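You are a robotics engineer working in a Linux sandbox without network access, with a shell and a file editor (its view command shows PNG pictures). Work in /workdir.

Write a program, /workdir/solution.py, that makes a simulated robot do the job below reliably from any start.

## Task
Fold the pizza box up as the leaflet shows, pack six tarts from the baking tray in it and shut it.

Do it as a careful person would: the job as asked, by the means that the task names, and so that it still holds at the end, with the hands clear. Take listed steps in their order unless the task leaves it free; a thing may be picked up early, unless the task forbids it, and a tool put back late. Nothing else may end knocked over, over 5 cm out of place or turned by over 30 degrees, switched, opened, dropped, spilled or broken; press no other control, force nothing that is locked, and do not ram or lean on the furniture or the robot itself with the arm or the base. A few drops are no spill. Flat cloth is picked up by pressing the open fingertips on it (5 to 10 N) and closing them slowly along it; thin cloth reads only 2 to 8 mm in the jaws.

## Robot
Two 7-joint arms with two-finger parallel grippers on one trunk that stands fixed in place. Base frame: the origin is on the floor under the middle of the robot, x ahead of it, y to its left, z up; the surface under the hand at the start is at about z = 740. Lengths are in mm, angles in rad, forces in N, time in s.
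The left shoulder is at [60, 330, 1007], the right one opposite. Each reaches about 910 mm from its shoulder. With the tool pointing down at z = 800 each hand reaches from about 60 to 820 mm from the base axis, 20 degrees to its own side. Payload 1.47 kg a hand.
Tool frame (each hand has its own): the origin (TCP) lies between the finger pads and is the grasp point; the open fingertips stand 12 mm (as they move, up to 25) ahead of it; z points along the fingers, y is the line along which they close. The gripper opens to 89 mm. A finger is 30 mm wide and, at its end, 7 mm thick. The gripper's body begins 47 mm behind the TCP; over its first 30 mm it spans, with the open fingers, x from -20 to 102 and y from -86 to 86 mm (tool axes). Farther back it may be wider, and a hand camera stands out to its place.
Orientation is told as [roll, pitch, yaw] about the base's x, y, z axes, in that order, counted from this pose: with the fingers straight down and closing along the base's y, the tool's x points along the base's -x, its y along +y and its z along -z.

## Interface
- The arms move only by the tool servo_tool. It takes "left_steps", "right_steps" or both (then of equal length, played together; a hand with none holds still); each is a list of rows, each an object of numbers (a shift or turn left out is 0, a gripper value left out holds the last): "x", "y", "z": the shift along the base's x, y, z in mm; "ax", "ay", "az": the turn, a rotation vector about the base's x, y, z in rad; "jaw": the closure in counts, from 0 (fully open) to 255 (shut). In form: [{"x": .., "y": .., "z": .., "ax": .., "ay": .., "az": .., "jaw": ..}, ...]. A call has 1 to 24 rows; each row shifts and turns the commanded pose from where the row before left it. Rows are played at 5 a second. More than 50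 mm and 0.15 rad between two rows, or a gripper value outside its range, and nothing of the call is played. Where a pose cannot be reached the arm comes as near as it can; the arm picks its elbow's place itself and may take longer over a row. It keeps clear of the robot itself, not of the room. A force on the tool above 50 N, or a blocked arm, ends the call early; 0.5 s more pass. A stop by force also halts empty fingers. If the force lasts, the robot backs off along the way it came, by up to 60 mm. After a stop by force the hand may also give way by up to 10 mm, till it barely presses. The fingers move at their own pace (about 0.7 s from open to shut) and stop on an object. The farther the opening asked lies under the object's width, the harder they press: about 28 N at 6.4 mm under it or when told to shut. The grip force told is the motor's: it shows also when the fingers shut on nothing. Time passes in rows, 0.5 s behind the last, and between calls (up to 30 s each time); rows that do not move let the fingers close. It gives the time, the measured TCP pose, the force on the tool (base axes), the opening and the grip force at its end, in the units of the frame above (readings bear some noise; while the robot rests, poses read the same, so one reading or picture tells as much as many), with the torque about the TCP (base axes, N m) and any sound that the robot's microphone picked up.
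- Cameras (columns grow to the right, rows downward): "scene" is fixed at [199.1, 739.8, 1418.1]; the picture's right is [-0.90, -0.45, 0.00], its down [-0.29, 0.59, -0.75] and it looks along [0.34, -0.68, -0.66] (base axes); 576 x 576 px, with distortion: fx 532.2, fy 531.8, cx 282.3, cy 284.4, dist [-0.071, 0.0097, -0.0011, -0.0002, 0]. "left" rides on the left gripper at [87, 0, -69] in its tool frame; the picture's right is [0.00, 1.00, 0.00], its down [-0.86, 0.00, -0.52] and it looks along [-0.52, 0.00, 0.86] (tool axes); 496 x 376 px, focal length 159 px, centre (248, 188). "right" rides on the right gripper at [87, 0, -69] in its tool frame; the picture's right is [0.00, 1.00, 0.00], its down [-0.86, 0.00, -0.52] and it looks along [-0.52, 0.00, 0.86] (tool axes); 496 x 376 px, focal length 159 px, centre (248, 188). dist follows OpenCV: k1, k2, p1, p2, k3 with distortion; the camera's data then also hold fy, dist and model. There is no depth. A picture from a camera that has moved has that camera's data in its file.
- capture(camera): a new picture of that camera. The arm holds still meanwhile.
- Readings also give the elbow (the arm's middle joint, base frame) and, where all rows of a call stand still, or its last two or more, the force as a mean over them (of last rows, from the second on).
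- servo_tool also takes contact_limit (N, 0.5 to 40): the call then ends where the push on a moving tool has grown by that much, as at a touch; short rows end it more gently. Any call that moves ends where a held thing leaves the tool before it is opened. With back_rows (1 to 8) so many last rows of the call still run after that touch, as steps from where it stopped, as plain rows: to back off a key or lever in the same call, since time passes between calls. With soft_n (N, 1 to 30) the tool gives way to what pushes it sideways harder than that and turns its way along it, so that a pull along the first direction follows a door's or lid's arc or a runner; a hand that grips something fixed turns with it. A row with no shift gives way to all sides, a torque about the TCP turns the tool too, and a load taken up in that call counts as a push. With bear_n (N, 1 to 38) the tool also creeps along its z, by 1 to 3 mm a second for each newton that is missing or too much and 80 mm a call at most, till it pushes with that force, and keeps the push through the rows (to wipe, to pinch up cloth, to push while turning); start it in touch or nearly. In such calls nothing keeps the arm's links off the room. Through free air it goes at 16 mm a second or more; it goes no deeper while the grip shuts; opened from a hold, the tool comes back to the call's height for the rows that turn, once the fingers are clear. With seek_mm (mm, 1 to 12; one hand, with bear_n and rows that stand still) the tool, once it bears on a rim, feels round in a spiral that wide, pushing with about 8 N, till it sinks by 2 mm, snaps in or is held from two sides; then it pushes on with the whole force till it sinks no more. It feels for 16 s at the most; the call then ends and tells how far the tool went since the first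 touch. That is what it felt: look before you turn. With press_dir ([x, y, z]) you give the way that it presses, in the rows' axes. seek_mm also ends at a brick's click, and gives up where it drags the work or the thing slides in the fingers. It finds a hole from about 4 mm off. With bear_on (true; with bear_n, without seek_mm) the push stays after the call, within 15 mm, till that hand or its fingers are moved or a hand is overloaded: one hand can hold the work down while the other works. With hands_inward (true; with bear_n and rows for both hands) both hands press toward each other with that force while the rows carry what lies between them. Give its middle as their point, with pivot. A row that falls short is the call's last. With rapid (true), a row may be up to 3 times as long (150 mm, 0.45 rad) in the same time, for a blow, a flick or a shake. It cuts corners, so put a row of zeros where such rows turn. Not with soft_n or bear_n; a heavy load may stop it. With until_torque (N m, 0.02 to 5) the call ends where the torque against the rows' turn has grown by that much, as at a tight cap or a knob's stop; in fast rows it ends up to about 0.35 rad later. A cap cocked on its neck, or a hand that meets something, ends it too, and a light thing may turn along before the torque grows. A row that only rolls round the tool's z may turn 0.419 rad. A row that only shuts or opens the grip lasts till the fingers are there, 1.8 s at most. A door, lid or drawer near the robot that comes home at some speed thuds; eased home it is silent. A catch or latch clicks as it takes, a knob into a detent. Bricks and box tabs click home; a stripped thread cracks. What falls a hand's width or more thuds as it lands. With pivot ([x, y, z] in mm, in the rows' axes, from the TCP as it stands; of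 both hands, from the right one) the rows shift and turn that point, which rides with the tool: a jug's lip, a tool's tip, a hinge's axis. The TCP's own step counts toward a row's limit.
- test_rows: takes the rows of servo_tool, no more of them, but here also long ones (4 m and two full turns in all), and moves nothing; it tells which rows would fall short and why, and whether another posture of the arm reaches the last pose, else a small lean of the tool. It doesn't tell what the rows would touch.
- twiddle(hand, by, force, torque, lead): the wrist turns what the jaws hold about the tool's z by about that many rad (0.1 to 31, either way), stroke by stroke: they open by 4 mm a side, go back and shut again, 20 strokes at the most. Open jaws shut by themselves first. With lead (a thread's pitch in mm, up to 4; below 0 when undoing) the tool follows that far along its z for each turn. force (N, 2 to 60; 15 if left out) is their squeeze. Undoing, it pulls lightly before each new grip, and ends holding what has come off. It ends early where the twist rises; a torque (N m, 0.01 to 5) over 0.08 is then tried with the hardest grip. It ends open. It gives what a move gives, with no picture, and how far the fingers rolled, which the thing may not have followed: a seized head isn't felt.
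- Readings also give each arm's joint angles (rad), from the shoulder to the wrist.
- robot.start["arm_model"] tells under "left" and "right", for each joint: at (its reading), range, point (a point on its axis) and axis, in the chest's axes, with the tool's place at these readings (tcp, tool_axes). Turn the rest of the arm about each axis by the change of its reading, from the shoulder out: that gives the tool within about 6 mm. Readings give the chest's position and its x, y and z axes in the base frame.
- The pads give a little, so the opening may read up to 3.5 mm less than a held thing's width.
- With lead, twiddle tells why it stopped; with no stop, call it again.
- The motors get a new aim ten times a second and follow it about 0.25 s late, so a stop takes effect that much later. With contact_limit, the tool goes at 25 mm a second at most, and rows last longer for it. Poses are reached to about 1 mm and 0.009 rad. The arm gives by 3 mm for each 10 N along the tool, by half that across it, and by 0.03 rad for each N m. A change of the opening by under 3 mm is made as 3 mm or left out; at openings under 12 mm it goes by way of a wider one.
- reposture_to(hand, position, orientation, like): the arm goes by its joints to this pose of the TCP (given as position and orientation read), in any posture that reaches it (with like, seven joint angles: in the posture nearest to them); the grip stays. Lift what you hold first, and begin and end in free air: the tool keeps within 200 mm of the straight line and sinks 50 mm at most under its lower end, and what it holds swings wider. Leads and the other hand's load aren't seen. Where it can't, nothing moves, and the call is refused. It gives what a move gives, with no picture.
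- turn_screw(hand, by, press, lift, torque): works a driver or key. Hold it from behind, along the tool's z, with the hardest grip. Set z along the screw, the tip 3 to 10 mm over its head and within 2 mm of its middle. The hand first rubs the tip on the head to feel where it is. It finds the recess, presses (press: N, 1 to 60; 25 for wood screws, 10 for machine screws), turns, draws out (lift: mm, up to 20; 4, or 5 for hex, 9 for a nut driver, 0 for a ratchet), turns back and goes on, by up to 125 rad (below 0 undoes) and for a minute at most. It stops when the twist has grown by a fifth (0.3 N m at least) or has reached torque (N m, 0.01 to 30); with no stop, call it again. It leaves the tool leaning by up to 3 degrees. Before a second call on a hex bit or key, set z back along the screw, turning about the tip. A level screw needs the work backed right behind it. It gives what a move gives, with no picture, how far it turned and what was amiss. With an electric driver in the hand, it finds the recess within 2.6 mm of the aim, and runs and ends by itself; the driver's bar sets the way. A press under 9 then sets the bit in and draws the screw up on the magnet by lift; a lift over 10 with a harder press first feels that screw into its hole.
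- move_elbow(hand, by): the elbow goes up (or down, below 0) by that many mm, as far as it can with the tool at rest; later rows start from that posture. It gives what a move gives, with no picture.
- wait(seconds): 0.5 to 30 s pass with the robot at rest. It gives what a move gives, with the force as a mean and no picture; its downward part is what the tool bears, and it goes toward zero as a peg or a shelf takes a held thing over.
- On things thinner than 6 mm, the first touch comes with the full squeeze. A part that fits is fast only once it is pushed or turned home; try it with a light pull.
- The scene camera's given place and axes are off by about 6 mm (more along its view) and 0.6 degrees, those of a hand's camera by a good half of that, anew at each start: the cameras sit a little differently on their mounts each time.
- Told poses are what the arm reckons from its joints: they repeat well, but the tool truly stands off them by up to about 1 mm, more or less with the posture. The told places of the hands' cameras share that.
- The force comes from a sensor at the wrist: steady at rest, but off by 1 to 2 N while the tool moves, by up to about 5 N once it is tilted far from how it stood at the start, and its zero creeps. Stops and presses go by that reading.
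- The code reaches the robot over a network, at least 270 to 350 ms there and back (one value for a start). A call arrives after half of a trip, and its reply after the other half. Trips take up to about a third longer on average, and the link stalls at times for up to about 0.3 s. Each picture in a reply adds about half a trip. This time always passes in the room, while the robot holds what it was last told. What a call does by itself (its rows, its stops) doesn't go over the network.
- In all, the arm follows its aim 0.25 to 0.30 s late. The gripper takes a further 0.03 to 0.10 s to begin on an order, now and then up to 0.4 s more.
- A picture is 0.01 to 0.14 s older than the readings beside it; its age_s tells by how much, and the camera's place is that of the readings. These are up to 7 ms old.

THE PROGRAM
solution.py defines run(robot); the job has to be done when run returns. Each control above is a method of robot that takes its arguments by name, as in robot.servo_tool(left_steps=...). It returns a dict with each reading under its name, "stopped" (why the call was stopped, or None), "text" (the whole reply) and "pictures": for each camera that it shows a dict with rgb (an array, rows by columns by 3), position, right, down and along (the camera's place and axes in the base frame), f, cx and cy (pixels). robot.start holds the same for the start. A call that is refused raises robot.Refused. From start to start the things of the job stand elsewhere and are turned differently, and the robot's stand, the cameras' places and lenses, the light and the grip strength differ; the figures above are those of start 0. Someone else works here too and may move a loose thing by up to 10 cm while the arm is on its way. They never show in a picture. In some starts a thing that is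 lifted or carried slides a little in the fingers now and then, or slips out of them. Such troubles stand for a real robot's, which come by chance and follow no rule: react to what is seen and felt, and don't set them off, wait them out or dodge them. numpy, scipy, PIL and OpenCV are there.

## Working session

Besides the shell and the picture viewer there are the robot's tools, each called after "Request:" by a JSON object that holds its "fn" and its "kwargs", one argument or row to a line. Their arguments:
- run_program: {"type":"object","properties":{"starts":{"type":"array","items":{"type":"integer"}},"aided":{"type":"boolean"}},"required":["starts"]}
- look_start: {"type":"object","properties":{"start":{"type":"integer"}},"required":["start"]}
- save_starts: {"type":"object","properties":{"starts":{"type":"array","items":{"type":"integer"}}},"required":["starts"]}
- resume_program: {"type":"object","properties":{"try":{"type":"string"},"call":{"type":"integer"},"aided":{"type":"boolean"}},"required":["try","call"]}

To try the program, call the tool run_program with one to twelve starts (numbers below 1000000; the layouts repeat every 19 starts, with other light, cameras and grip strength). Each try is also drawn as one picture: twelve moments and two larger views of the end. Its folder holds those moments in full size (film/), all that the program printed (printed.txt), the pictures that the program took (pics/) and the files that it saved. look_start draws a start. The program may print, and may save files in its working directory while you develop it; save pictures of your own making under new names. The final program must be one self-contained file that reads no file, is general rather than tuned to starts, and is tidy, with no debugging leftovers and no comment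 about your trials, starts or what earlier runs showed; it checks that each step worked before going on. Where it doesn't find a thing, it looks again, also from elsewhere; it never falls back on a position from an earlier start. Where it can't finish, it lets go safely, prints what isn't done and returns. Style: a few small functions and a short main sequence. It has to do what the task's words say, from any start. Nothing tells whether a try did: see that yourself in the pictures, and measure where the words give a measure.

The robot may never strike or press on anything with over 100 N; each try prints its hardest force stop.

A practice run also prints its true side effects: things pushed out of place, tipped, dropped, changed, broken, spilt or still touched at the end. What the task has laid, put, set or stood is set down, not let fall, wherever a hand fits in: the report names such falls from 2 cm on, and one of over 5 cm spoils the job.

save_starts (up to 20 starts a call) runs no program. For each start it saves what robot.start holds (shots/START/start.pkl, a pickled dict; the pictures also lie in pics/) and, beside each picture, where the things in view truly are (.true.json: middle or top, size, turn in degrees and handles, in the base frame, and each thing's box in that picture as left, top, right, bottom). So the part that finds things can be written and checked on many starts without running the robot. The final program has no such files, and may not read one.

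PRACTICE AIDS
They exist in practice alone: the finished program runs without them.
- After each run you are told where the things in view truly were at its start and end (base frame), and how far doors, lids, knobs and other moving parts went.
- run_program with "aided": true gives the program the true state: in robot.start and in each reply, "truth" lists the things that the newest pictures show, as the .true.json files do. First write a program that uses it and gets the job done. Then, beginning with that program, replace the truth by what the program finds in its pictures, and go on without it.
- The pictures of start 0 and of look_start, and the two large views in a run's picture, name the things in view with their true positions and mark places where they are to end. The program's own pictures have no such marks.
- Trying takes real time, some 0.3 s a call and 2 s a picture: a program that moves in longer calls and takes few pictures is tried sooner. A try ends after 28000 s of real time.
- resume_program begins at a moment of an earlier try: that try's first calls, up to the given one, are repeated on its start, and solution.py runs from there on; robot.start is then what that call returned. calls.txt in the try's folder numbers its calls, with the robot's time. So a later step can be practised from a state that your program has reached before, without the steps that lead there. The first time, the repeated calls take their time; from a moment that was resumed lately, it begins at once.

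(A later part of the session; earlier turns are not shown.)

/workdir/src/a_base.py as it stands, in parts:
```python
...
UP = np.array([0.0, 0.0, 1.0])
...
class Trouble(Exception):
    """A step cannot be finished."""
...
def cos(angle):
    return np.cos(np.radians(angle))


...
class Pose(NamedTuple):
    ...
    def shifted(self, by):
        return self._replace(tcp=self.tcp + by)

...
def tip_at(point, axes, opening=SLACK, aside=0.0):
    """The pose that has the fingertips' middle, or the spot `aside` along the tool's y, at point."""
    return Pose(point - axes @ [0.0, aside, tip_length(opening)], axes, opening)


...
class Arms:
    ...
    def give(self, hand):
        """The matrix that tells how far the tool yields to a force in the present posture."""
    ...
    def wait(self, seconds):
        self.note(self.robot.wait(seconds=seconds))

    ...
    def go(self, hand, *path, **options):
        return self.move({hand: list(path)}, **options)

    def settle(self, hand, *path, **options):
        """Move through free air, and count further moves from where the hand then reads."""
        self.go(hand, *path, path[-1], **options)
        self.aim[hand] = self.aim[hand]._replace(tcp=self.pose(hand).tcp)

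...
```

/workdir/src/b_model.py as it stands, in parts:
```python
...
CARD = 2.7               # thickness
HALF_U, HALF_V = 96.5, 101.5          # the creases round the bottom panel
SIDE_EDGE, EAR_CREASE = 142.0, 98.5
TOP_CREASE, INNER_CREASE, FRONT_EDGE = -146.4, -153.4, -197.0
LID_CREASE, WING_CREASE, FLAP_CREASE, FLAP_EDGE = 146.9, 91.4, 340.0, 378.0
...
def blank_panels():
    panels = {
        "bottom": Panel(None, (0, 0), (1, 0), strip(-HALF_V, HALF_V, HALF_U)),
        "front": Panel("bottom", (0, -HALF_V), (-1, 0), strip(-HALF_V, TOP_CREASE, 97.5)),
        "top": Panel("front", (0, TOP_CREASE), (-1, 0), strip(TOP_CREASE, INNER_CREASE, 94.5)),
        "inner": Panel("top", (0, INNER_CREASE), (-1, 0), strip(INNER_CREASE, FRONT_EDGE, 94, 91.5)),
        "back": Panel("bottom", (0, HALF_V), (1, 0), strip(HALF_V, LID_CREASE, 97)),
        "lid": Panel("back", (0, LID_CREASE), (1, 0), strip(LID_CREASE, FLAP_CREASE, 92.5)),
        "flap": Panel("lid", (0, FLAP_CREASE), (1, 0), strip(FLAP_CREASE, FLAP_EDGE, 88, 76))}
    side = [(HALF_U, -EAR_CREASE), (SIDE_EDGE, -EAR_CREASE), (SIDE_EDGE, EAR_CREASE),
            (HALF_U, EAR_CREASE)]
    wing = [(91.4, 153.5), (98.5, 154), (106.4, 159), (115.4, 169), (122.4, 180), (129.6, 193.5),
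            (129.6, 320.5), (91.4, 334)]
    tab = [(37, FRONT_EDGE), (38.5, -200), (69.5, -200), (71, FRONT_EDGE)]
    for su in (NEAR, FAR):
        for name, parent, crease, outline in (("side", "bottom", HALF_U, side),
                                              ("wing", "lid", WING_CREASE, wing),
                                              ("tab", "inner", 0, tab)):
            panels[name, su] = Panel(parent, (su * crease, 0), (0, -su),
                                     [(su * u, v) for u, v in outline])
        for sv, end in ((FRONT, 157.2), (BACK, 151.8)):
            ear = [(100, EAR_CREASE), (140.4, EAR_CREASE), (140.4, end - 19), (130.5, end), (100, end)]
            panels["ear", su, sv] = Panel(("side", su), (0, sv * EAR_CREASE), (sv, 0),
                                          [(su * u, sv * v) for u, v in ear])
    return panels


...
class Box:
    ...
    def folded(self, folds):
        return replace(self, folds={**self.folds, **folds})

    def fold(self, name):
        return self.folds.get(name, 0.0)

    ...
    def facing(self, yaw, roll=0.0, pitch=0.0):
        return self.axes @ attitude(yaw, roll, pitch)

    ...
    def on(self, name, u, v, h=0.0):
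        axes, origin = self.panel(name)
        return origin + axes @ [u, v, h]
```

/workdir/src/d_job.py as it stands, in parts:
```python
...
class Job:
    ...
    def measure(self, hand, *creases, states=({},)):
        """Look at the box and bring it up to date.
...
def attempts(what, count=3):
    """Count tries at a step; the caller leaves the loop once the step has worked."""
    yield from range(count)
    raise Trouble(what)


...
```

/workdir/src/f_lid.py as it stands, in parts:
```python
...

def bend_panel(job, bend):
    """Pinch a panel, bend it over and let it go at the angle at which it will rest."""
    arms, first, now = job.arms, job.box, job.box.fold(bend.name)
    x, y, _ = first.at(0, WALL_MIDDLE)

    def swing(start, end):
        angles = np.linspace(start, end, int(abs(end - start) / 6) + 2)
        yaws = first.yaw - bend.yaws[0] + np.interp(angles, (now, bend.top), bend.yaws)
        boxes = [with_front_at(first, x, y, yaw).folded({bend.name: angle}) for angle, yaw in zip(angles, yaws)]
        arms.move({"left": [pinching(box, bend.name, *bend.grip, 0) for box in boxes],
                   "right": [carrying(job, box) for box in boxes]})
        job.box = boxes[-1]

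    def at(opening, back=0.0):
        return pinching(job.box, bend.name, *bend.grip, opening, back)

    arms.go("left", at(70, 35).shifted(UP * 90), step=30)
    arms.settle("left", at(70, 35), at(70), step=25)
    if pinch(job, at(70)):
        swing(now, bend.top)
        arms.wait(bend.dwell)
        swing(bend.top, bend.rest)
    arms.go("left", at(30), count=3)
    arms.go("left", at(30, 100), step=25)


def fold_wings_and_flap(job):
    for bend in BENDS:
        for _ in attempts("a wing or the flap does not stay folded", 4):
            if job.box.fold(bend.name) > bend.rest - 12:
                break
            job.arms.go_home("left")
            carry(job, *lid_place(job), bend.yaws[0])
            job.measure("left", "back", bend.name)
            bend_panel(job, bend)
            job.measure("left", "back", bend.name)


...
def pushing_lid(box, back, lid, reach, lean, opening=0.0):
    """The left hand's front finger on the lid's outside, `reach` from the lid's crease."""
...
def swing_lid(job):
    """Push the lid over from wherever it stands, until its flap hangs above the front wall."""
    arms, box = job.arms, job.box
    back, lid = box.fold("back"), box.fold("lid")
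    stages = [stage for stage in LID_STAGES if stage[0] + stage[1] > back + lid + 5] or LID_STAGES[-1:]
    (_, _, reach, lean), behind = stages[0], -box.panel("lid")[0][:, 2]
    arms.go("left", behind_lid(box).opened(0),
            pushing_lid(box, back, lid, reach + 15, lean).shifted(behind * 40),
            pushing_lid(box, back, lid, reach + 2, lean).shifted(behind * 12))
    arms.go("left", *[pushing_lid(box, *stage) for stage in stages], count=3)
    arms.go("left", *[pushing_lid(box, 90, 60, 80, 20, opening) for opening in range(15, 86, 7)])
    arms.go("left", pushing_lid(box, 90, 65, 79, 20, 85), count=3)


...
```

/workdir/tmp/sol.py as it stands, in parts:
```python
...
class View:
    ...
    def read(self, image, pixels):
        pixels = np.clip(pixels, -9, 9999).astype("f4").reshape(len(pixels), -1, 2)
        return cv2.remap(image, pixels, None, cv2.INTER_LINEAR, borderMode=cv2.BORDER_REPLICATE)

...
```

```bash
cd /workdir && cat src/*.py > solution.py; cat runs/130*/log.txt | tr -s ' ' | sed -E 's/ T\([-0-9,]*\)//g; s/(R [-0-9,]+ F[-0-9,]+ w[0-9.]+) q( -?[0-9.]+){7}/\1/' | cut -c1-170 | head -36
```

```text
=== STEP 5 fold the wings and the flap call 209
210 reposture_to L 439,520,1039 F1,0,0 w8.2 q 0.2 -0.2 -0.6 2.0 -0.1 1.3 -1.1 FW=90 IW=86 LF=90 LS=90 RF=90 RS=90 WT=94 box=492,250,742,y25,t0
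211 R 534,160,778 F0,0,0 w9.8 RB=90 box=463,228,742,y46,t0
212 L 343,288,1010 F1,1,0 w8.2 q 0.0 -0.7 0.1 2.5 0.1 1.3 0.9 
213 cap left 
 MEAS left 464.6,228.3,y45.9 err 1.6 0.3 -0.1 back=30 ('wing', 1)=0 q0.93
214 L 399,534,942 F1,1,0 w70.6 q -0.5 0.9 -0.5 1.2 0.6 2.5 -0.8 
215 L 383,504,844 F1,1,0 w70.6 q -0.4 1.0 -0.5 1.4 0.6 2.3 -0.9 
216 L 383,504,844 F1,0,1 w2.7 q -0.4 1.0 -0.5 1.4 0.6 2.3 -0.9 
217 L 410,469,873 F1,-1,1 w3.1 q -0.0 -0.4 -0.4 2.8 -1.8 0.3 -0.2 R 534,159,778 F0,1,0 w9.8 LID=5 RW=132 box=482,244,742,y32,t0
218 L 409,476,863 F2,2,3 w3.5 q 0.2 -0.4 -0.7 2.9 -2.7 0.4 0.5 R 534,160,780 F-2,-1,2 w9.8 LID=9 RW=145 box=486,246,744,y29,t1
219 wait 
220 L 418,471,885 F1,-1,0 w2.7 q 0.2 -0.1 -0.4 2.4 -0.3 1.0 -1.0 R 534,159,778 F0,2,0 w9.8 LID=4 RW=90 box=475,239,742,y36,t0
221 L 418,471,885 F0,0,0 w30.0 q 0.2 -0.1 -0.4 2.4 -0.4 1.0 -1.0 RW=86 box=476,238,742,y36,t0
222 L 434,449,980 F1,0,-1 w30.0 q 0.2 -0.2 -0.4 2.2 -0.3 1.3 -1.0 box=475,239,742,y36,t0
223 L 367,319,1010 F0,0,0 w8.2 q 0.1 -0.6 -0.0 2.4 -0.0 1.3 0.7 box=476,239,742,y36,t0
224 cap left 
 MEAS left 476.5,238.8,y36.5 err 0.5 -0.2 0.5 back=28 ('wing', 1)=82 q0.90
225 reposture_to L 440,520,1040 F1,1,0 w8.2 q 0.2 -0.2 -0.6 2.0 -0.1 1.3 -1.1 
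226 R 534,159,778 F0,0,0 w9.8 box=551,257,742,y-10,t0
227 L 534,391,1008 F0,0,0 w8.2 q 0.3 0.0 -0.4 1.9 0.0 1.2 -0.3 
228 cap left 
 MEAS left 551.6,255.9,y-9.9 err 0.6 -1.1 0.1 back=30 ('wing', -1)=0 q0.93
229 L 431,565,950 F0,1,0 w69.8 q 0.0 0.3 -1.2 2.3 1.4 1.7 -1.5 
230 L 458,545,850 F0,0,0 w69.8 q -0.1 0.6 -1.0 2.3 1.6 1.8 -1.7 
231 L 459,545,851 F0,0,0 w2.7 q -0.1 0.6 -1.0 2.3 1.6 1.7 -1.7 
232 L 492,509,880 F0,0,-1 w3.1 q -0.1 0.6 -0.3 1.4 -0.0 1.7 1.6 R 535,159,778 F1,0,0 w9.8 LID=2 LW=134 box=539,259,742,y-3,t0
233 L 495,512,874 F-1,2,2 w3.1 q -0.1 0.9 -0.3 1.2 0.0 2.0 1.6 R 535,159,778 F1,-1,0 w9.8 LID=4 LW=145 box=538,258,742,y-2,t0
234 wait 
235 L 471,506,892 F1,0,-1 w3.1 q -0.1 -0.0 -0.3 2.3 -0.1 0.8 1.1 R 534,159,778 F0,0,0 w9.8 LW=87 box=543,258,742,y-5,t0
236 L 471,506,891 F1,0,0 w30.0 q -0.1 -0.0 -0.3 2.3 -0.1 0.8 1.1 box=544,258,742,y-6,t0
237 L 464,500,991 F0,1,0 w30.0 q -0.1 -0.2 -0.3 2.2 -0.1 1.1 1.1 box=543,258,742,y-6,t0
238 L 515,389,1010 F1,0,-1 w8.2 q 0.1 -0.1 -0.2 2.0 -0.0 1.2 -0.2 box=544,258,742,y-6,t0
239 cap left 
 MEAS left 544.8,257.4,y-5.5 err 0.8 -0.6 0.5 back=30 ('wing', -1)=82 q0.93
240 reposture_to L 439,520,1040 F0,1,0 w8.2 q 0.2 -0.2 -0.6 2.0 -0.1 1.3 -1.1 box=543,258,742,y-6,t0
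```

```bash
cd /workdir && python3 - <<'E'
def edit(p,pairs):
    s=open(p).read()
    for a,b in pairs:
        assert s.count(a)==1,a
        s=s.replace(a,b)
    open(p,'w').write(s)
edit('src/b_model.py',[
('''SIDE_EDGE, EAR_CREASE = 142.0, 98.5
''','''SIDE_EDGE, WING_EDGE, EAR_CREASE = 142.0, 129.6, 98.5
'''),
('''(122.4, 180), (129.6, 193.5),
            (129.6, 320.5), (91.4, 334)]''','''(122.4, 180), (WING_EDGE, 193.5),
            (WING_EDGE, 320.5), (91.4, 334)]''')])
edit('src/f_lid.py',[
('''def fold_wings_and_flap(job):
''','''def press_wing(job, name, top):
    """Roll a standing wing over by its free edge. The lid sinks to the table, which then backs it."""
    arms, flat = job.arms, job.box.folded({"back": 0.0, "lid": 0.0})

    def on_edge(angle, push):
        edge = flat.folded({name: angle}).on(name, name[1] * WING_EDGE, 245) + UP * CARD / 2 * abs(cos(angle))
        return tip_at(edge - arms.give("left") @ UP * push, flat.facing(180))

    arms.settle("left", on_edge(88, 0).shifted(UP * 200), on_edge(88, 0).shifted(UP * 150))
    arms.go("left", on_edge(88, 0), step=12)
    arms.go("left", *[on_edge(angle, 8) for angle in np.linspace(88, top, 10)], count=2)
    arms.wait(5)
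    arms.go("left", *[on_edge(angle, push) for angle, push in ((135, 6), (120, 4), (105, 3), (92, 2))], count=2)
    arms.go("left", on_edge(92, 0).shifted(UP * 170), step=12)


def square_wing(job, name):
    """A pinched wing springs back to just short of square, where it would land on the side wall."""
    for attempt in attempts("a wing does not stand square", 5):
        if job.measure("left", "back", name).fold(name) > 85 and attempt:
            return
        press_wing(job, name, 152 + 3 * attempt)


def fold_wings_and_flap(job):
'''),
('''            bend_panel(job, bend)
            job.measure("left", "back", bend.name)
''','''            bend_panel(job, bend)
            job.measure("left", "back", bend.name)
        if bend.name != "flap":
            square_wing(job, bend.name)
'''),
('''    arms.go("left", *[pushing_lid(box, *stage) for stage in stages], count=3)
''','''    if not arms.go("left", *[pushing_lid(box, *stage) for stage in stages], count=3, touch=20):
        raise Trouble("the lid catches on something")
''')])
E
cat src/*.py | awk 'length>112'; ./mk "KEEP=False" "RESUME=('117_start240016',5)"
```

```text
(no output)
```

Request:
{"fn": "resume_program", "kwargs": {
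  "try": "117_start240016",
  "call": 209,
  "aided": true
}}

```text
start 240016: the program ran to its end; ended at 1001 s after 183 calls; force stops 6, the hardest at 50 N; side effects: none; picture: runs/131_start240016/film.png
truly, at the start (base frame, mm): pizza box middle [637.0, 188.0, 741.0], turned -27.0 degrees; tart middle [541.0, -202.0, 754.0], turned 144.0 degrees; pizza box inside top [638.0, 190.0, 743.0], turned -27.0 degrees; tart middle [624.0, -206.0, 754.0], turned -102.0 degrees; tart middle [708.0, -210.0, 754.0], turned 12.0 degrees; tart middle [545.0, -119.0, 754.0], turned 87.0 degrees; tart middle [628.0, -123.0, 754.0], turned -159.0 degrees; tart middle [712.0, -127.0, 754.0], turned -45.0 degrees; pizza box left front ear middle [474.0, 129.0, 741.0], turned to -0.0 degrees (shut 90.0, open 0.0); pizza box wall top middle [569.0, 54.0, 741.0], turned to 0.0 degrees (shut 90.0, open 0.0); pizza box inner wall middle [557.0, 32.0, 741.0], turned to 0.0 degrees (shut 90.0, open 0.0); pizza box front wall middle [581.0, 77.0, 741.0], turned to -0.0 degrees (shut 90.0, open 0.0); pizza box left side middle [531.0, 242.0, 741.0], turned to 0.0 degrees (shut 90.0, open 0.0); pizza box right front ear middle [685.0, 21.0, 741.0], turned to -0.0 degrees (shut 90.0, open 0.0); pizza box left back ear middle [588.0, 352.0, 741.0], turned to 0.0 degrees (shut 90.0, open 0.0); baking tray middle [626.0, -164.0, 744.0], turned 87.0 degrees
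truly, at the end (base frame, mm): pizza box middle [551.0, 259.0, 741.0], turned -10.0 degrees; tart middle [541.0, -202.0, 754.0], turned 144.0 degrees; tart middle [624.0, -206.0, 754.0], turned -102.0 degrees; tart middle [545.0, -119.0, 754.0], turned 87.0 degrees; pizza box left lid wing middle [486.0, 520.0, 743.0], turned to -0.7 degrees (shut 90.0, open 0.0); pizza box left back ear middle [498.0, 368.0, 764.0], turned to 88.4 degrees (shut 90.0, open 0.0); pizza box lid middle [593.0, 498.0, 743.0], turned to -2.0 degrees (shut 90.0, open 0.0); rinse arm middle [655.0, -360.0, 762.0], turned 0.0 degrees; wash nozzle middle [545.0, -515.0, 764.0], turned -90.0 degrees; pizza box back wall middle [572.0, 381.0, 742.0], turned to 2.0 degrees (shut 90.0, open 0.0); pizza box lid flap middle [613.0, 611.0, 743.0], turned to 0.0 degrees (shut 90.0, open 0.0); baking tray middle [626.0, -164.0, 744.0], turned 87.0 degrees; pizza box left side middle [456.0, 275.0, 764.0], turned to 90.1 degrees (shut 90.0, open 0.0); wash arm middle [655.0, -435.0, 764.0], turned 0.0 degrees; pizza box right lid wing middle [683.0, 485.0, 761.0], turned to 92.7 degrees (shut 90.0, open 0.0); pizza box right back ear middle [638.0, 343.0, 764.0], turned to 89.4 degrees (shut 90.0, open 0.0)
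truly, parts that move: pizza box left front ear turns from 90 (shut) to 0 (open) degrees: -0 at the start, -0 to -0 on the way, -0 at the end; pizza box wall top turns from 90 (shut) to 0 (open) degrees: 0 at the start, 0 to 94.5 on the way, 90.6 at the end; pizza box inner wall turns from 90 (shut) to 0 (open) degrees: 0 at the start, 0 to 89.4 on the way, 88.5 at the end; pizza box front wall turns from 90 (shut) to 0 (open) degrees: -0 at the start, -0 to 89.6 on the way, 89.4 at the end; pizza box left side turns from 90 (shut) to 0 (open) degrees: 0 at the start, 0 to 90.3 on the way, 90.1 at the end; pizza box right front ear turns from 90 (shut) to 0 (open) degrees: -0 at the start, -0 to 89.6 on the way, 89.6 at the end; pizza box left back ear turns from 90 (shut) to 0 (open) degrees: 0 at the start, 0 to 89 on the way, 88.4 at the end; pizza box right side turns from 90 (shut) to 0 (open) degrees: 90.2 at the start, 90.1 to 90.2 on the way, 90.1 at the end
Letting go: a move was stopped: stopped in row 4 (left hand): the force on the tool passed its limit at 50 N (th
Letting go: a move was stopped: stopped in row 4 (left hand): the force on the tool passed its limit at 50 N (th
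Letting go: a move was stopped: stopped in row 4 (left hand): the force on the tool passed its limit at 50 N (th
Letting go: a move was stopped: stopped in row 4 (left hand): the force on the tool passed its limit at 50 N (th
Letting go: a move was stopped: stopped in row 5 (left hand): the force on the tool passed its limit at 50 N (th
Letting go: a move was stopped: stopped in row 4 (left hand): the force on the tool passed its limit at 50 N (th
```

```bash
cd /workdir && cat src/*.py > solution.py; f(){ tr -s ' ' | sed -E 's/ T\([-0-9, t]*\)//g' | cut -c1-130 | grep -v "cap "; }; sed -n '/^223/,/STEP 6/p' runs/131*/log.txt | f | head -48; sed -n '/STEP 8/,$p' runs/131*/log.txt | f
```

```text
223 L 367,319,1009 F0,0,0 w8.2 
 MEAS left 476.6,239.1,y36.4 err 1.6 0.1 0.4 back=29 ('wing', 1)=82 q0.91
225 L 367,319,1009 F0,0,0 w8.2 
 MEAS left 476.6,239.2,y36.4 err 1.6 0.2 0.4 back=28 ('wing', 1)=82 q0.90
227 L 406,491,954 F1,0,0 w8.2 
228 L 405,491,805 F0,0,0 w8.2 LID=1
229 L 376,469,784 F0,0,5 w8.2 BW=0 RW=153 box=476,239,742,y36,t0
230 wait 
231 L 403,489,804 F0,0,0 w8.2 RW=91
232 L 403,489,975 F0,1,0 w8.2 
233 L 367,318,1010 F1,1,0 w8.2 
 MEAS left 476.2,239.4,y36.4 err 0.2 0.4 0.4 back=-3 ('wing', 1)=86 q0.89
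235 reposture_to L 439,520,1039 F0,0,0 w8.2 
236 R 534,159,778 F0,0,0 w9.8 box=550,257,742,y-10,t0
237 L 535,391,889 F1,0,0 w8.2 box=551,257,741,y-10,t0
 MEAS left 551.5,256.5,y-9.7 err 1.5 -0.5 0.3 back=0 ('wing', -1)=-1 q0.85
239 L 437,599,837 F1,0,0 w69.8 box=551,257,742,y-10,t0
240 L 458,587,743 F-5,16,-5 w73.7 box=551,258,742,y-10,t0
241 L 453,596,741 F-12,40,-11 w3.1 LID=-1 box=551,259,742,y-10,t0
242 L 457,592,752 F1,-3,12 w3.1 R 535,157,778 F1,-2,1 w9.8 STOP row 4 (left): force on tool passed its limi LID=1 box=552,255,742,
PRINT Letting go: a move was stopped: stopped in row 4 (left hand): the force on the tool passed its limit at 50 N (the readings a
243 L 453,594,748 F0,0,0 w30.0 box=551,258,742,y-10,t0
244 L 382,647,985 F0,1,0 w30.0 
245 R 533,162,781 F0,0,0 w30.4 box=551,258,741,y-10,t0
246 R 533,163,990 F1,0,0 w30.4 
247 reposture_to R 429,-300,1019 F0,0,0 w30.4 
248 reposture_to L 440,520,1040 F1,1,-1 w30.0 
249 L 534,391,889 F1,0,0 w8.2 
 MEAS left 551.8,257.2,y-9.8 err 0.8 -0.8 0.2 back=2 ('wing', 1)=88 q0.84
251 L 685,482,953 F0,0,0 w8.2 
252 L 685,483,804 F1,1,0 w8.2 box=551,258,743,y-10,t1
253 L 649,489,780 F2,1,3 w8.2 RW=159 box=550,258,743,y-10,t1
254 wait 
255 L 682,483,803 F0,0,2 w8.2 RW=93
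256 L 681,483,973 F0,0,0 w8.2 box=550,258,741,y-10,t0
257 L 533,391,889 F0,1,0 w8.2 
 MEAS left 551.7,256.6,y-9.6 err 1.7 -1.4 0.4 back=2 ('wing', 1)=89 q0.89
259 reposture_to L 439,520,1040 F0,0,0 w8.2 
260 R 493,156,890 F0,0,0 w9.0 
 MEAS right 551.3,255.9,y-9.7 err 1.3 -2.1 0.3 q0.85
262 R 535,160,828 F1,0,-0 w40.2 g0.0 
263 R 534,159,779 F0,0,0 w40.2 g0.0 
264 R 534,159,779 F0,0,0 w9.8 box=550,257,742,y-10,t0
265 R 535,160,780 F0,-1,0 w9.8 box=551,259,742,y-10,t0
266 L 535,391,889 F1,1,0 w8.2 box=551,258,742,y-10,t0
 MEAS left 552.1,257.0,y-9.7 err 1.1 -1.0 0.3 back=2 ('wing', -1)=-2 q0.83
268 L 437,601,836 F1,1,-0 w69.8 
269 L 458,589,742 F-6,14,-5 w72.9 box=551,259,742,y-10,t0
```

```bash
cd /workdir && ls && wc -l src/*.py && cat src/e_fold.py
```

```text
bx.py
bx2.py
clean_v2.py
clean_v3.py
clean_v4.py
cyc.py
dev.py
exp
geo.py
gx.py
ik.py
lay.py
lg
lib0.py
lib1.py
m1.png
m117.png
m126.png
m127.png
m128.png
m_preshut.png
mk
mont
mont.py
off.py
ov
pics
probe.py
runs
shots
sm
solution.py
src
start0
tmp
tp.py
  241 src/a_base.py
  108 src/b_model.py
  227 src/c_vision.py
  133 src/d_job.py
  320 src/e_fold.py
  467 src/f_lid.py
 1496 total


# ---------------------------------------------------------------------------------- the flat blank

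def slanted(hand, point, box):
    """Fingers slanted by 45 degrees, away from the other hand, with their lowest edge at point."""
    axes = box.facing(90, -45) if hand == "left" else box.facing(270, 45)
    return tip_at(point + UP * FINGER * sin(45), axes)


def turned(box, yaw):
    """The flat blank turned to this yaw, about the point that rests when its front is pushed aside."""
    x, y, _ = box.at(0, 300) - turn("z", yaw) @ [0, 300, 0]
    return replace(box, x=x, y=y, yaw=yaw)


def drag_blank(job, x, y):
    """Slide the blank towards a place under the left hand's trailing fingertips, which slip by a third."""
    arms, box = job.arms, job.box
    way = np.array([x - box.x, y - box.y, 0])
    way *= min(1, 120 / np.linalg.norm(way))
    axes = leant(box.facing(180), -way, 17)
    lowest = np.abs(axes[2, :2]) @ [FINGER, SLACK / 2 + 7]
    contact = tip_at(box.at(0, 25, CARD + lowest) - 0.3 * way, axes)
    arms.land("left", contact, 7)
    arms.go("left", arms.aim["left"].shifted(1.5 * way), step=12)
    arms.go("left", arms.aim["left"].shifted(UP * 25), count=2)
    job.box = replace(box, x=box.x + way[0], y=box.y + way[1])


def turn_blank(job, by):
    """Turn the blank by pushing on the edge of a side, near the front."""
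    arms, box = job.arms, job.box

    def beside(place, gap, height):
        return tip_at(place.at(-np.sign(by) * (SIDE_EDGE + FINGER + gap), -85, height), place.facing(180))

    arms.land("left", beside(box, 10, 0), 3, 40)
    height = arms.pose("left").tcp[2] - beside(box, 10, 0).tcp[2] + 1.1       # just off the table, as felt
    arms.go("left", beside(box, 10, height), beside(box, 0, height), count=3)
    path = [turned(box, box.yaw + share * by) for share in np.linspace(0, 1, 15)]
    arms.go("left", *[beside(place, 0, height) for place in path], step=8)
    job.box = path[-1]
    arms.go("left", beside(job.box, 10, 3), beside(job.box, 10, 40), count=2)


def bring_blank(job):
    """Lay the blank beside the tray, where both hands reach all its edges."""
    find_blank(job)
    for hand in HANDS:
        job.arms.go_home(hand)
    find_tray(job)
    x = np.mean(job.tray, axis=0)[0] - 130
    target = Box(np.clip(x, 445, 500), tray_edge(job) + 250, -15)
    for _ in attempts("the blank cannot be moved into reach", 24):
        box = job.measure("left")
        stage, skew = turned(target, box.yaw), target.yaw - box.yaw
        x, y = (np.clip(stage.x, 480, 515), stage.y) if abs(skew) > 4 else (target.x, target.y)
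        if np.hypot(box.x - x, box.y - y) > (30 if abs(skew) > 4 else 14):
            drag_blank(job, x, y)
        elif abs(skew) > 4:
            turn_blank(job, np.clip(skew, -20, 20))
        else:
            break
    calibrate(job)


# ---------------------------------------------------------------------------------- sides and ears

def hold_down(job, hand):
    """Press the bottom panel to the table with this hand, and look at it with the other."""
    arms = job.arms
    if job.holder != hand:
        let_up(job)
        stand_back(job, other(hand))
        box = job.measure(hand)
        contact = slanted(hand, box.at(0, 10, CARD) if hand == "left" else box.at(15, -35, CARD), box)
        arms.go(hand, contact.shifted(UP * 80), step=25)
        arms.land(hand, contact, min(32, 26 / arms.give(hand)[2, 2]))      # yielding farther counts as blocked
        job.holder, job.pressing = hand, arms.aim[hand]
    job.measure(other(hand))


def bracing(job, force):
    """The pose in which the hand that holds the box down also pushes it along the table."""
    return job.pressing.shifted(job.arms.give(job.holder) @ force)


def let_up(job):
    """Take away the hand that presses the box down."""
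    hand, job.holder = job.holder, None
    if hand:
        pose = job.arms.aim[hand]._replace(tcp=job.arms.pose(hand).tcp)
        job.arms.go(hand, pose.shifted(UP * 3), pose.shifted(UP * 130), count=3)


def stand_back(job, hand):
    """Leave the room over the box's bottom to the other hand."""
    job.arms.go(hand, tip_at(job.box.at(-20, 210 if hand == "left" else -200, 130), job.box.facing(180)))


def break_side(job, crease, inward, push=16.5, lift=6.4):
    """Push on a flat side's free edge and lift it by friction, so that its crease keeps a bend.

    Returns the point of the crease as it was felt.
    """
    arms, length = job.arms, SIDE_EDGE - HALF_U

    def at(distance, height, force=np.zeros(3)):
        point = crease - inward * (distance + FINGER) + UP * height
        return tip_at(point + arms.give("left") @ force, job.box.facing(180))

    arms.land("left", at(length + 6, 0), 2, 90)
    arms.move({"left": [at(length, 0, inward * push * 0.7 - UP * 6)],
               "right": [bracing(job, -inward * 7)]}, count=10)
    crease = arms.pose("left").opened(SLACK).tip + inward * (length + FINGER)
    path = [at(length, 0, inward * push - UP * 3)]
    for angle in np.r_[0:20:3, 22:51:4]:
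        along, normal = inward * cos(angle) - UP * sin(angle), inward * sin(angle) + UP * cos(angle)
        path.append(at(length * cos(angle), length * sin(angle),
                       push * along + lift * min(1, angle / 15) * normal))
    arms.move({"left": path, "right": [bracing(job, -inward * 11)] * len(path)})
    arms.move({"left": [at(length + 8, 27), at(length + 8, 3)], "right": [job.pressing] * 2}, count=3)
    return crease


def roll_side(job, crease, inward, push):
    """Get under a side that stands off the table and bend it well past upright."""
    arms, box, give = job.arms, job.box, job.arms.give("left")

    def at(distance, height, push=6.0, press=0.0):
        point = crease - inward * (distance + FINGER) + UP * height + box.way(0, 50)
        return tip_at(point + give @ (inward * push - UP * press), box.facing(180))

    def against(angle):
        return at(33 * cos(angle) + CARD / 2 * sin(angle), CARD / 2 * (1 - cos(angle)) + 33 * sin(angle),
                  7.5 * sin(angle), -7.5 * cos(angle))

    free = arms.force("left")
    arms.move({"left": [at(53, 3, 0)], "right": [bracing(job, -inward * 8)]})
    arms.go("left", at(43, 3, 1), at(37, 13, 3), at(30, 22, 5), at(20, 30), at(10, 33),
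            *[against(angle) for angle in (90, 105, 120, 135, 145, 152)], count=3)
    for _ in range(3):
        missing = np.clip(push - np.linalg.norm(arms.force("left") - free), -5, 5)
        arms.go("left", arms.aim["left"].shifted(give @ (0.5 * inward - UP) * missing), count=2)
    arms.wait(10)
    arms.go("left", at(-22, 30), at(-5, 38), at(20, 45), at(25, 90), step=15)
    arms.go("right", job.pressing)


def fold_side(job, su):
    name = ("side", su)
    for attempt in attempts("a side wall does not stay up", 4):
        box = job.measure("left", name)
        if box.fold(name) > 80:
            return
        crease, inward = box.at(su * HALF_U, 0), box.way(-su, 0)
        if box.fold(name) < 45:
            crease = break_side(job, crease, inward)
        else:
            start = tip_at(box.at(su * (SIDE_EDGE + 8 + FINGER), 0, 3), box.facing(180))
            job.arms.settle("left", start.shifted(UP * 90), start)
        roll_side(job, crease, inward, 19 + 2 * attempt)
        job.box = box.folded({name: 88.0, ("ear", su, FRONT): -15.0, ("ear", su, BACK): -15.0})


def fold_sides(job):
    hold_down(job, "right")
    for su in (NEAR, FAR):
        fold_side(job, su)


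def fold_ear(job, hand, su, sv):
    """Sweep an ear round its upright crease with the shut fingers."""
    arms, name = job.arms, ("ear", su, sv)

    def at(angle, height=10.0):
        clear = 11 * abs(sin(angle)) + FINGER * abs(cos(angle)) + CARD / 2
        along, inward = 30 * cos(angle) + clear * sin(angle), 30 * sin(angle) - clear * cos(angle)
        point = job.box.at(su * (HALF_U - inward), sv * (EAR_CREASE + along), height)
        return reaching(hand, tip_at(point, job.box.facing(180)))

    for _ in attempts("an ear does not stay folded in", 4):
        if job.box.fold(name) > 60:
            return
        hold_down(job, other(hand))
        arms.settle(hand, at(-60, 80), at(-60, 55))
        if arms.go(hand, *[at(angle) for angle in np.linspace(-60, 152, 15)], touch=8):
            arms.wait(5)
            arms.go(hand, at(130), at(100), at(80), at(65), step=20)
            job.box = job.box.folded({name: 88.0})
        arms.go(hand, reaching(hand, arms.aim[hand].shifted(UP * 70)), step=20)
        job.measure(hand, name)


def fold_ears(job):
    for hand, sv in (("left", BACK), ("right", FRONT)):
        for su in (FAR, NEAR):
            fold_ear(job, hand, su, sv)


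# --------------------------------------------------------------------------------------- the front

def lift_front(job):
    """Lift the front panels' edge with one finger, get the other one under it and bend their crease."""
    arms, box = job.arms, job.box
    edge, spread = box.at(0, FRONT_EDGE), 21.5

    def at(finger, depth, height, slope=0.0, lean=0.0, push=0.0, press=0.0):
        """The near (-1), the far (1) or both (0) fingers on the edge; slope raises the far one."""
        axes = box.axes @ turn("x", lean) @ turn("z", 5 * finger) @ turn("y", -slope) @ attitude(270)
        corner = edge + box.way(finger * spread, depth, height) + arms.give("right") @ box.way(0, push, -press)
        return tip_at(corner - axes[:, 0] * FINGER, axes, 2 * spread - 7, finger * spread)

    arms.land("right", at(1, -6, 0), 3, 90)
    arms.go("right", at(1, 0, 0, push=6, press=5), count=7)
    edge = edge + arms.pose("right").tcp - at(1, 0, 0).tcp
    arms.go("right", *[at(*stage) for stage in (
        (1, 0, 0, 0, 0, 9, 3), (1, 0, 4, 4, 0, 9), (1, 0.3, 8, 8, 0, 9), (1, 0.8, 11, 12, 0, 9),
        (0, 0.8, 6.5, 12, 0, 9), (-1, 1.5, 2, 12, 0, 9), (-1, 4, 8, 8, 8, 9), (0, 9, 16, 0, 25, 9),
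        (0, 17, 28, 0, 30, 8), (0, 27, 44, 0, 30, 6), (0, 41, 59, 0, 30, 5), (0, 56, 69, 0, 25, 4))], count=2)
    arms.go("right", at(0, 15, 45, 0, 25), at(0, -25, 40, 0, 15), at(0, -35, 60), count=2)


def pushing_front(job, wall, bend, lean, reach, push, opening=0.0):
    """The right hand's inner finger on the outside of the front panels, `reach` from their free edge."""
    top = max(bend / 2, bend - 13)
    box = job.box.folded({"front": wall, "top": top, "inner": bend - top})
    axes, (_, along, normal) = box.facing(180, lean), box.panel("inner")[0].T
    if wall + bend < 90 - lean:
        along, normal = axes[:, 2], -axes[:, 1]
    point = box.on("inner", 0, FRONT_EDGE, -CARD / 2) + along * reach
    return tip_at(point + job.arms.give("right") @ normal * push, axes, opening, -opening / 2 - 7)


def raise_front(job):
    """Push the lifted front panels upright, bend them at the wall's top and open the jaws over it.

    The jaws are shut for the push, as a single finger folds up when its back is pushed.
    Returns False if the panels were not felt.
    """
    arms = job.arms
    start = pushing_front(job, 18, 0, 0, 18, 0).shifted(job.box.way(0, -10))
    arms.settle("right", start.shifted(UP * 40), start)
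    free = arms.force("right")
    arms.go("right", *[pushing_front(job, *stage) for stage in (
        (20, 2, 10, 18, 0), (28, 8, 20, 18, 2), (38, 10, 20, 18, 2), (50, 10, 15, 18, 2), (62, 10, 5, 18, 2),
        (75, 12, 0, 18, 2), (88, 14, 0, 18, 2), (90, 28, 0, 18, 6), (90, 40, 2, 17, 7), (90, 52, 4, 16, 7),
        (90, 63, 5, 14, 7), (90, 73, 5, 13, 6))], count=2)
    arms.wait(3)
    if np.linalg.norm(arms.force("right") - free) < 1.5:
        return False
    job.box = job.box.folded({"front": 50.0, "top": 57.0, "inner": 50.0})
    arms.go("right", *[pushing_front(job, 90, 73, 5, 9 - opening / 20, 6, opening)
                       for opening in range(13, 62, 4)])
    arms.go("right", *[pushing_front(job, 90, bend, 8, 5, 5, opening) for bend, opening in (
        (82, 61), (92, 61), (94, 57), (96, 53), (97, 49), (98, 45))], count=2)
    return True


def catch_front(job):
    """Push a front that has sprung back upright again with the outer finger, the inner one over its top."""
    arms, box = job.arms, job.box
    arms.go("right", *[tip_at(box.at(0, depth - HALF_V, height), box.facing(180, lean), opening, opening / 2)
                       for depth, height, lean, opening in (
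        (-75, 90, 50, 70), (-60, 12, 50, 70), (-35, 12, 50, 70), (-20, 28, 50, 70), (-1, 38, 50, 70),
        (-1, 38, 50, 52), (-1, 38, 30, 46), (-1, 37, 8, 42))], count=3)


def roll_front_over(job):
    """With a finger on either side of the wall, turn the inner wall down and pinch it to the wall."""
    arms, box = job.arms, job.box

    def inner_finger(depth, height, opening, press=0.0, lean=0.0):
        point = box.at(0, depth - HALF_V, height) - arms.give("right") @ UP * press
        return tip_at(point, box.facing(180, lean), opening, -opening / 2)

    for bend, reach, opening, lean in ((100, 31, 42, 8), (108, 32, 42, 6), (116, 34, 42, 4), (125, 36, 42, 2),
                                       (135, 38, 38, 0), (145, 40, 33, 0), (153, 42, 29, 0)):
        depth = 6.5 + reach * sin(bend) - CARD / 2 * cos(bend)
        height = 45.5 + reach * cos(bend) + CARD / 2 * sin(bend)
        arms.go("right", inner_finger(depth, height, opening, 6, lean), count=2)
    arms.go("right", inner_finger(27, 4, 29, 2), count=2)
    # The fingers rise as they shut, which lifts the tabs over the bottom panel.
    for opening, height in ((23, 4), (17, 6), (11, 9), (0, 11), (0, 14), (0, 18)):
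        arms.go("right", inner_finger(opening / 2 + max(opening, 9.7) / 2 - CARD / 2, height, opening), count=3)
        if opening == 0 and arms.width("right") < 11.5:
            break
    arms.go("right", inner_finger(18, height, 29), count=3)
    arms.go("right", inner_finger(18, 80, 29), count=4)


def press_front_home(job):
    """Press on the wall's top, so that the tabs go into their slots."""
    arms = job.arms
    top = tip_at(job.box.at(0, 6 - HALF_V, RIM), job.box.facing(180), 0)
    arms.land("right", top, 5, 25)
    give = arms.give("right")
    arms.go("right", *[top.shifted(-give @ UP * push) for push in (10, 15, 20, 25, 30, 30)], count=3)
    arms.go("right", top.shifted(UP * 25), count=3)


def fold_front(job):
    """Fold the front wall up and over the ears, until both tabs have clicked."""
    arms = job.arms
    for _ in attempts("the front wall does not lock", 5):
        if arms.heard.count("click") >= 2:
            break
        hold_down(job, "left")
        arms.go("left", bracing(job, job.box.way(0, -5)))
        bent = job.box.fold("top") > 0
        (catch_front if bent else lift_front)(job)
        if bent or raise_front(job):
            arms.go("left", job.pressing)
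            roll_front_over(job)
            press_front_home(job)
        stand_back(job, "right")
    job.box = job.box.folded({"front": 89.5, "top": 90.0, "inner": 90.0,
                              ("side", NEAR): 89.0, ("side", FAR): 89.0})
    let_up(job)
```

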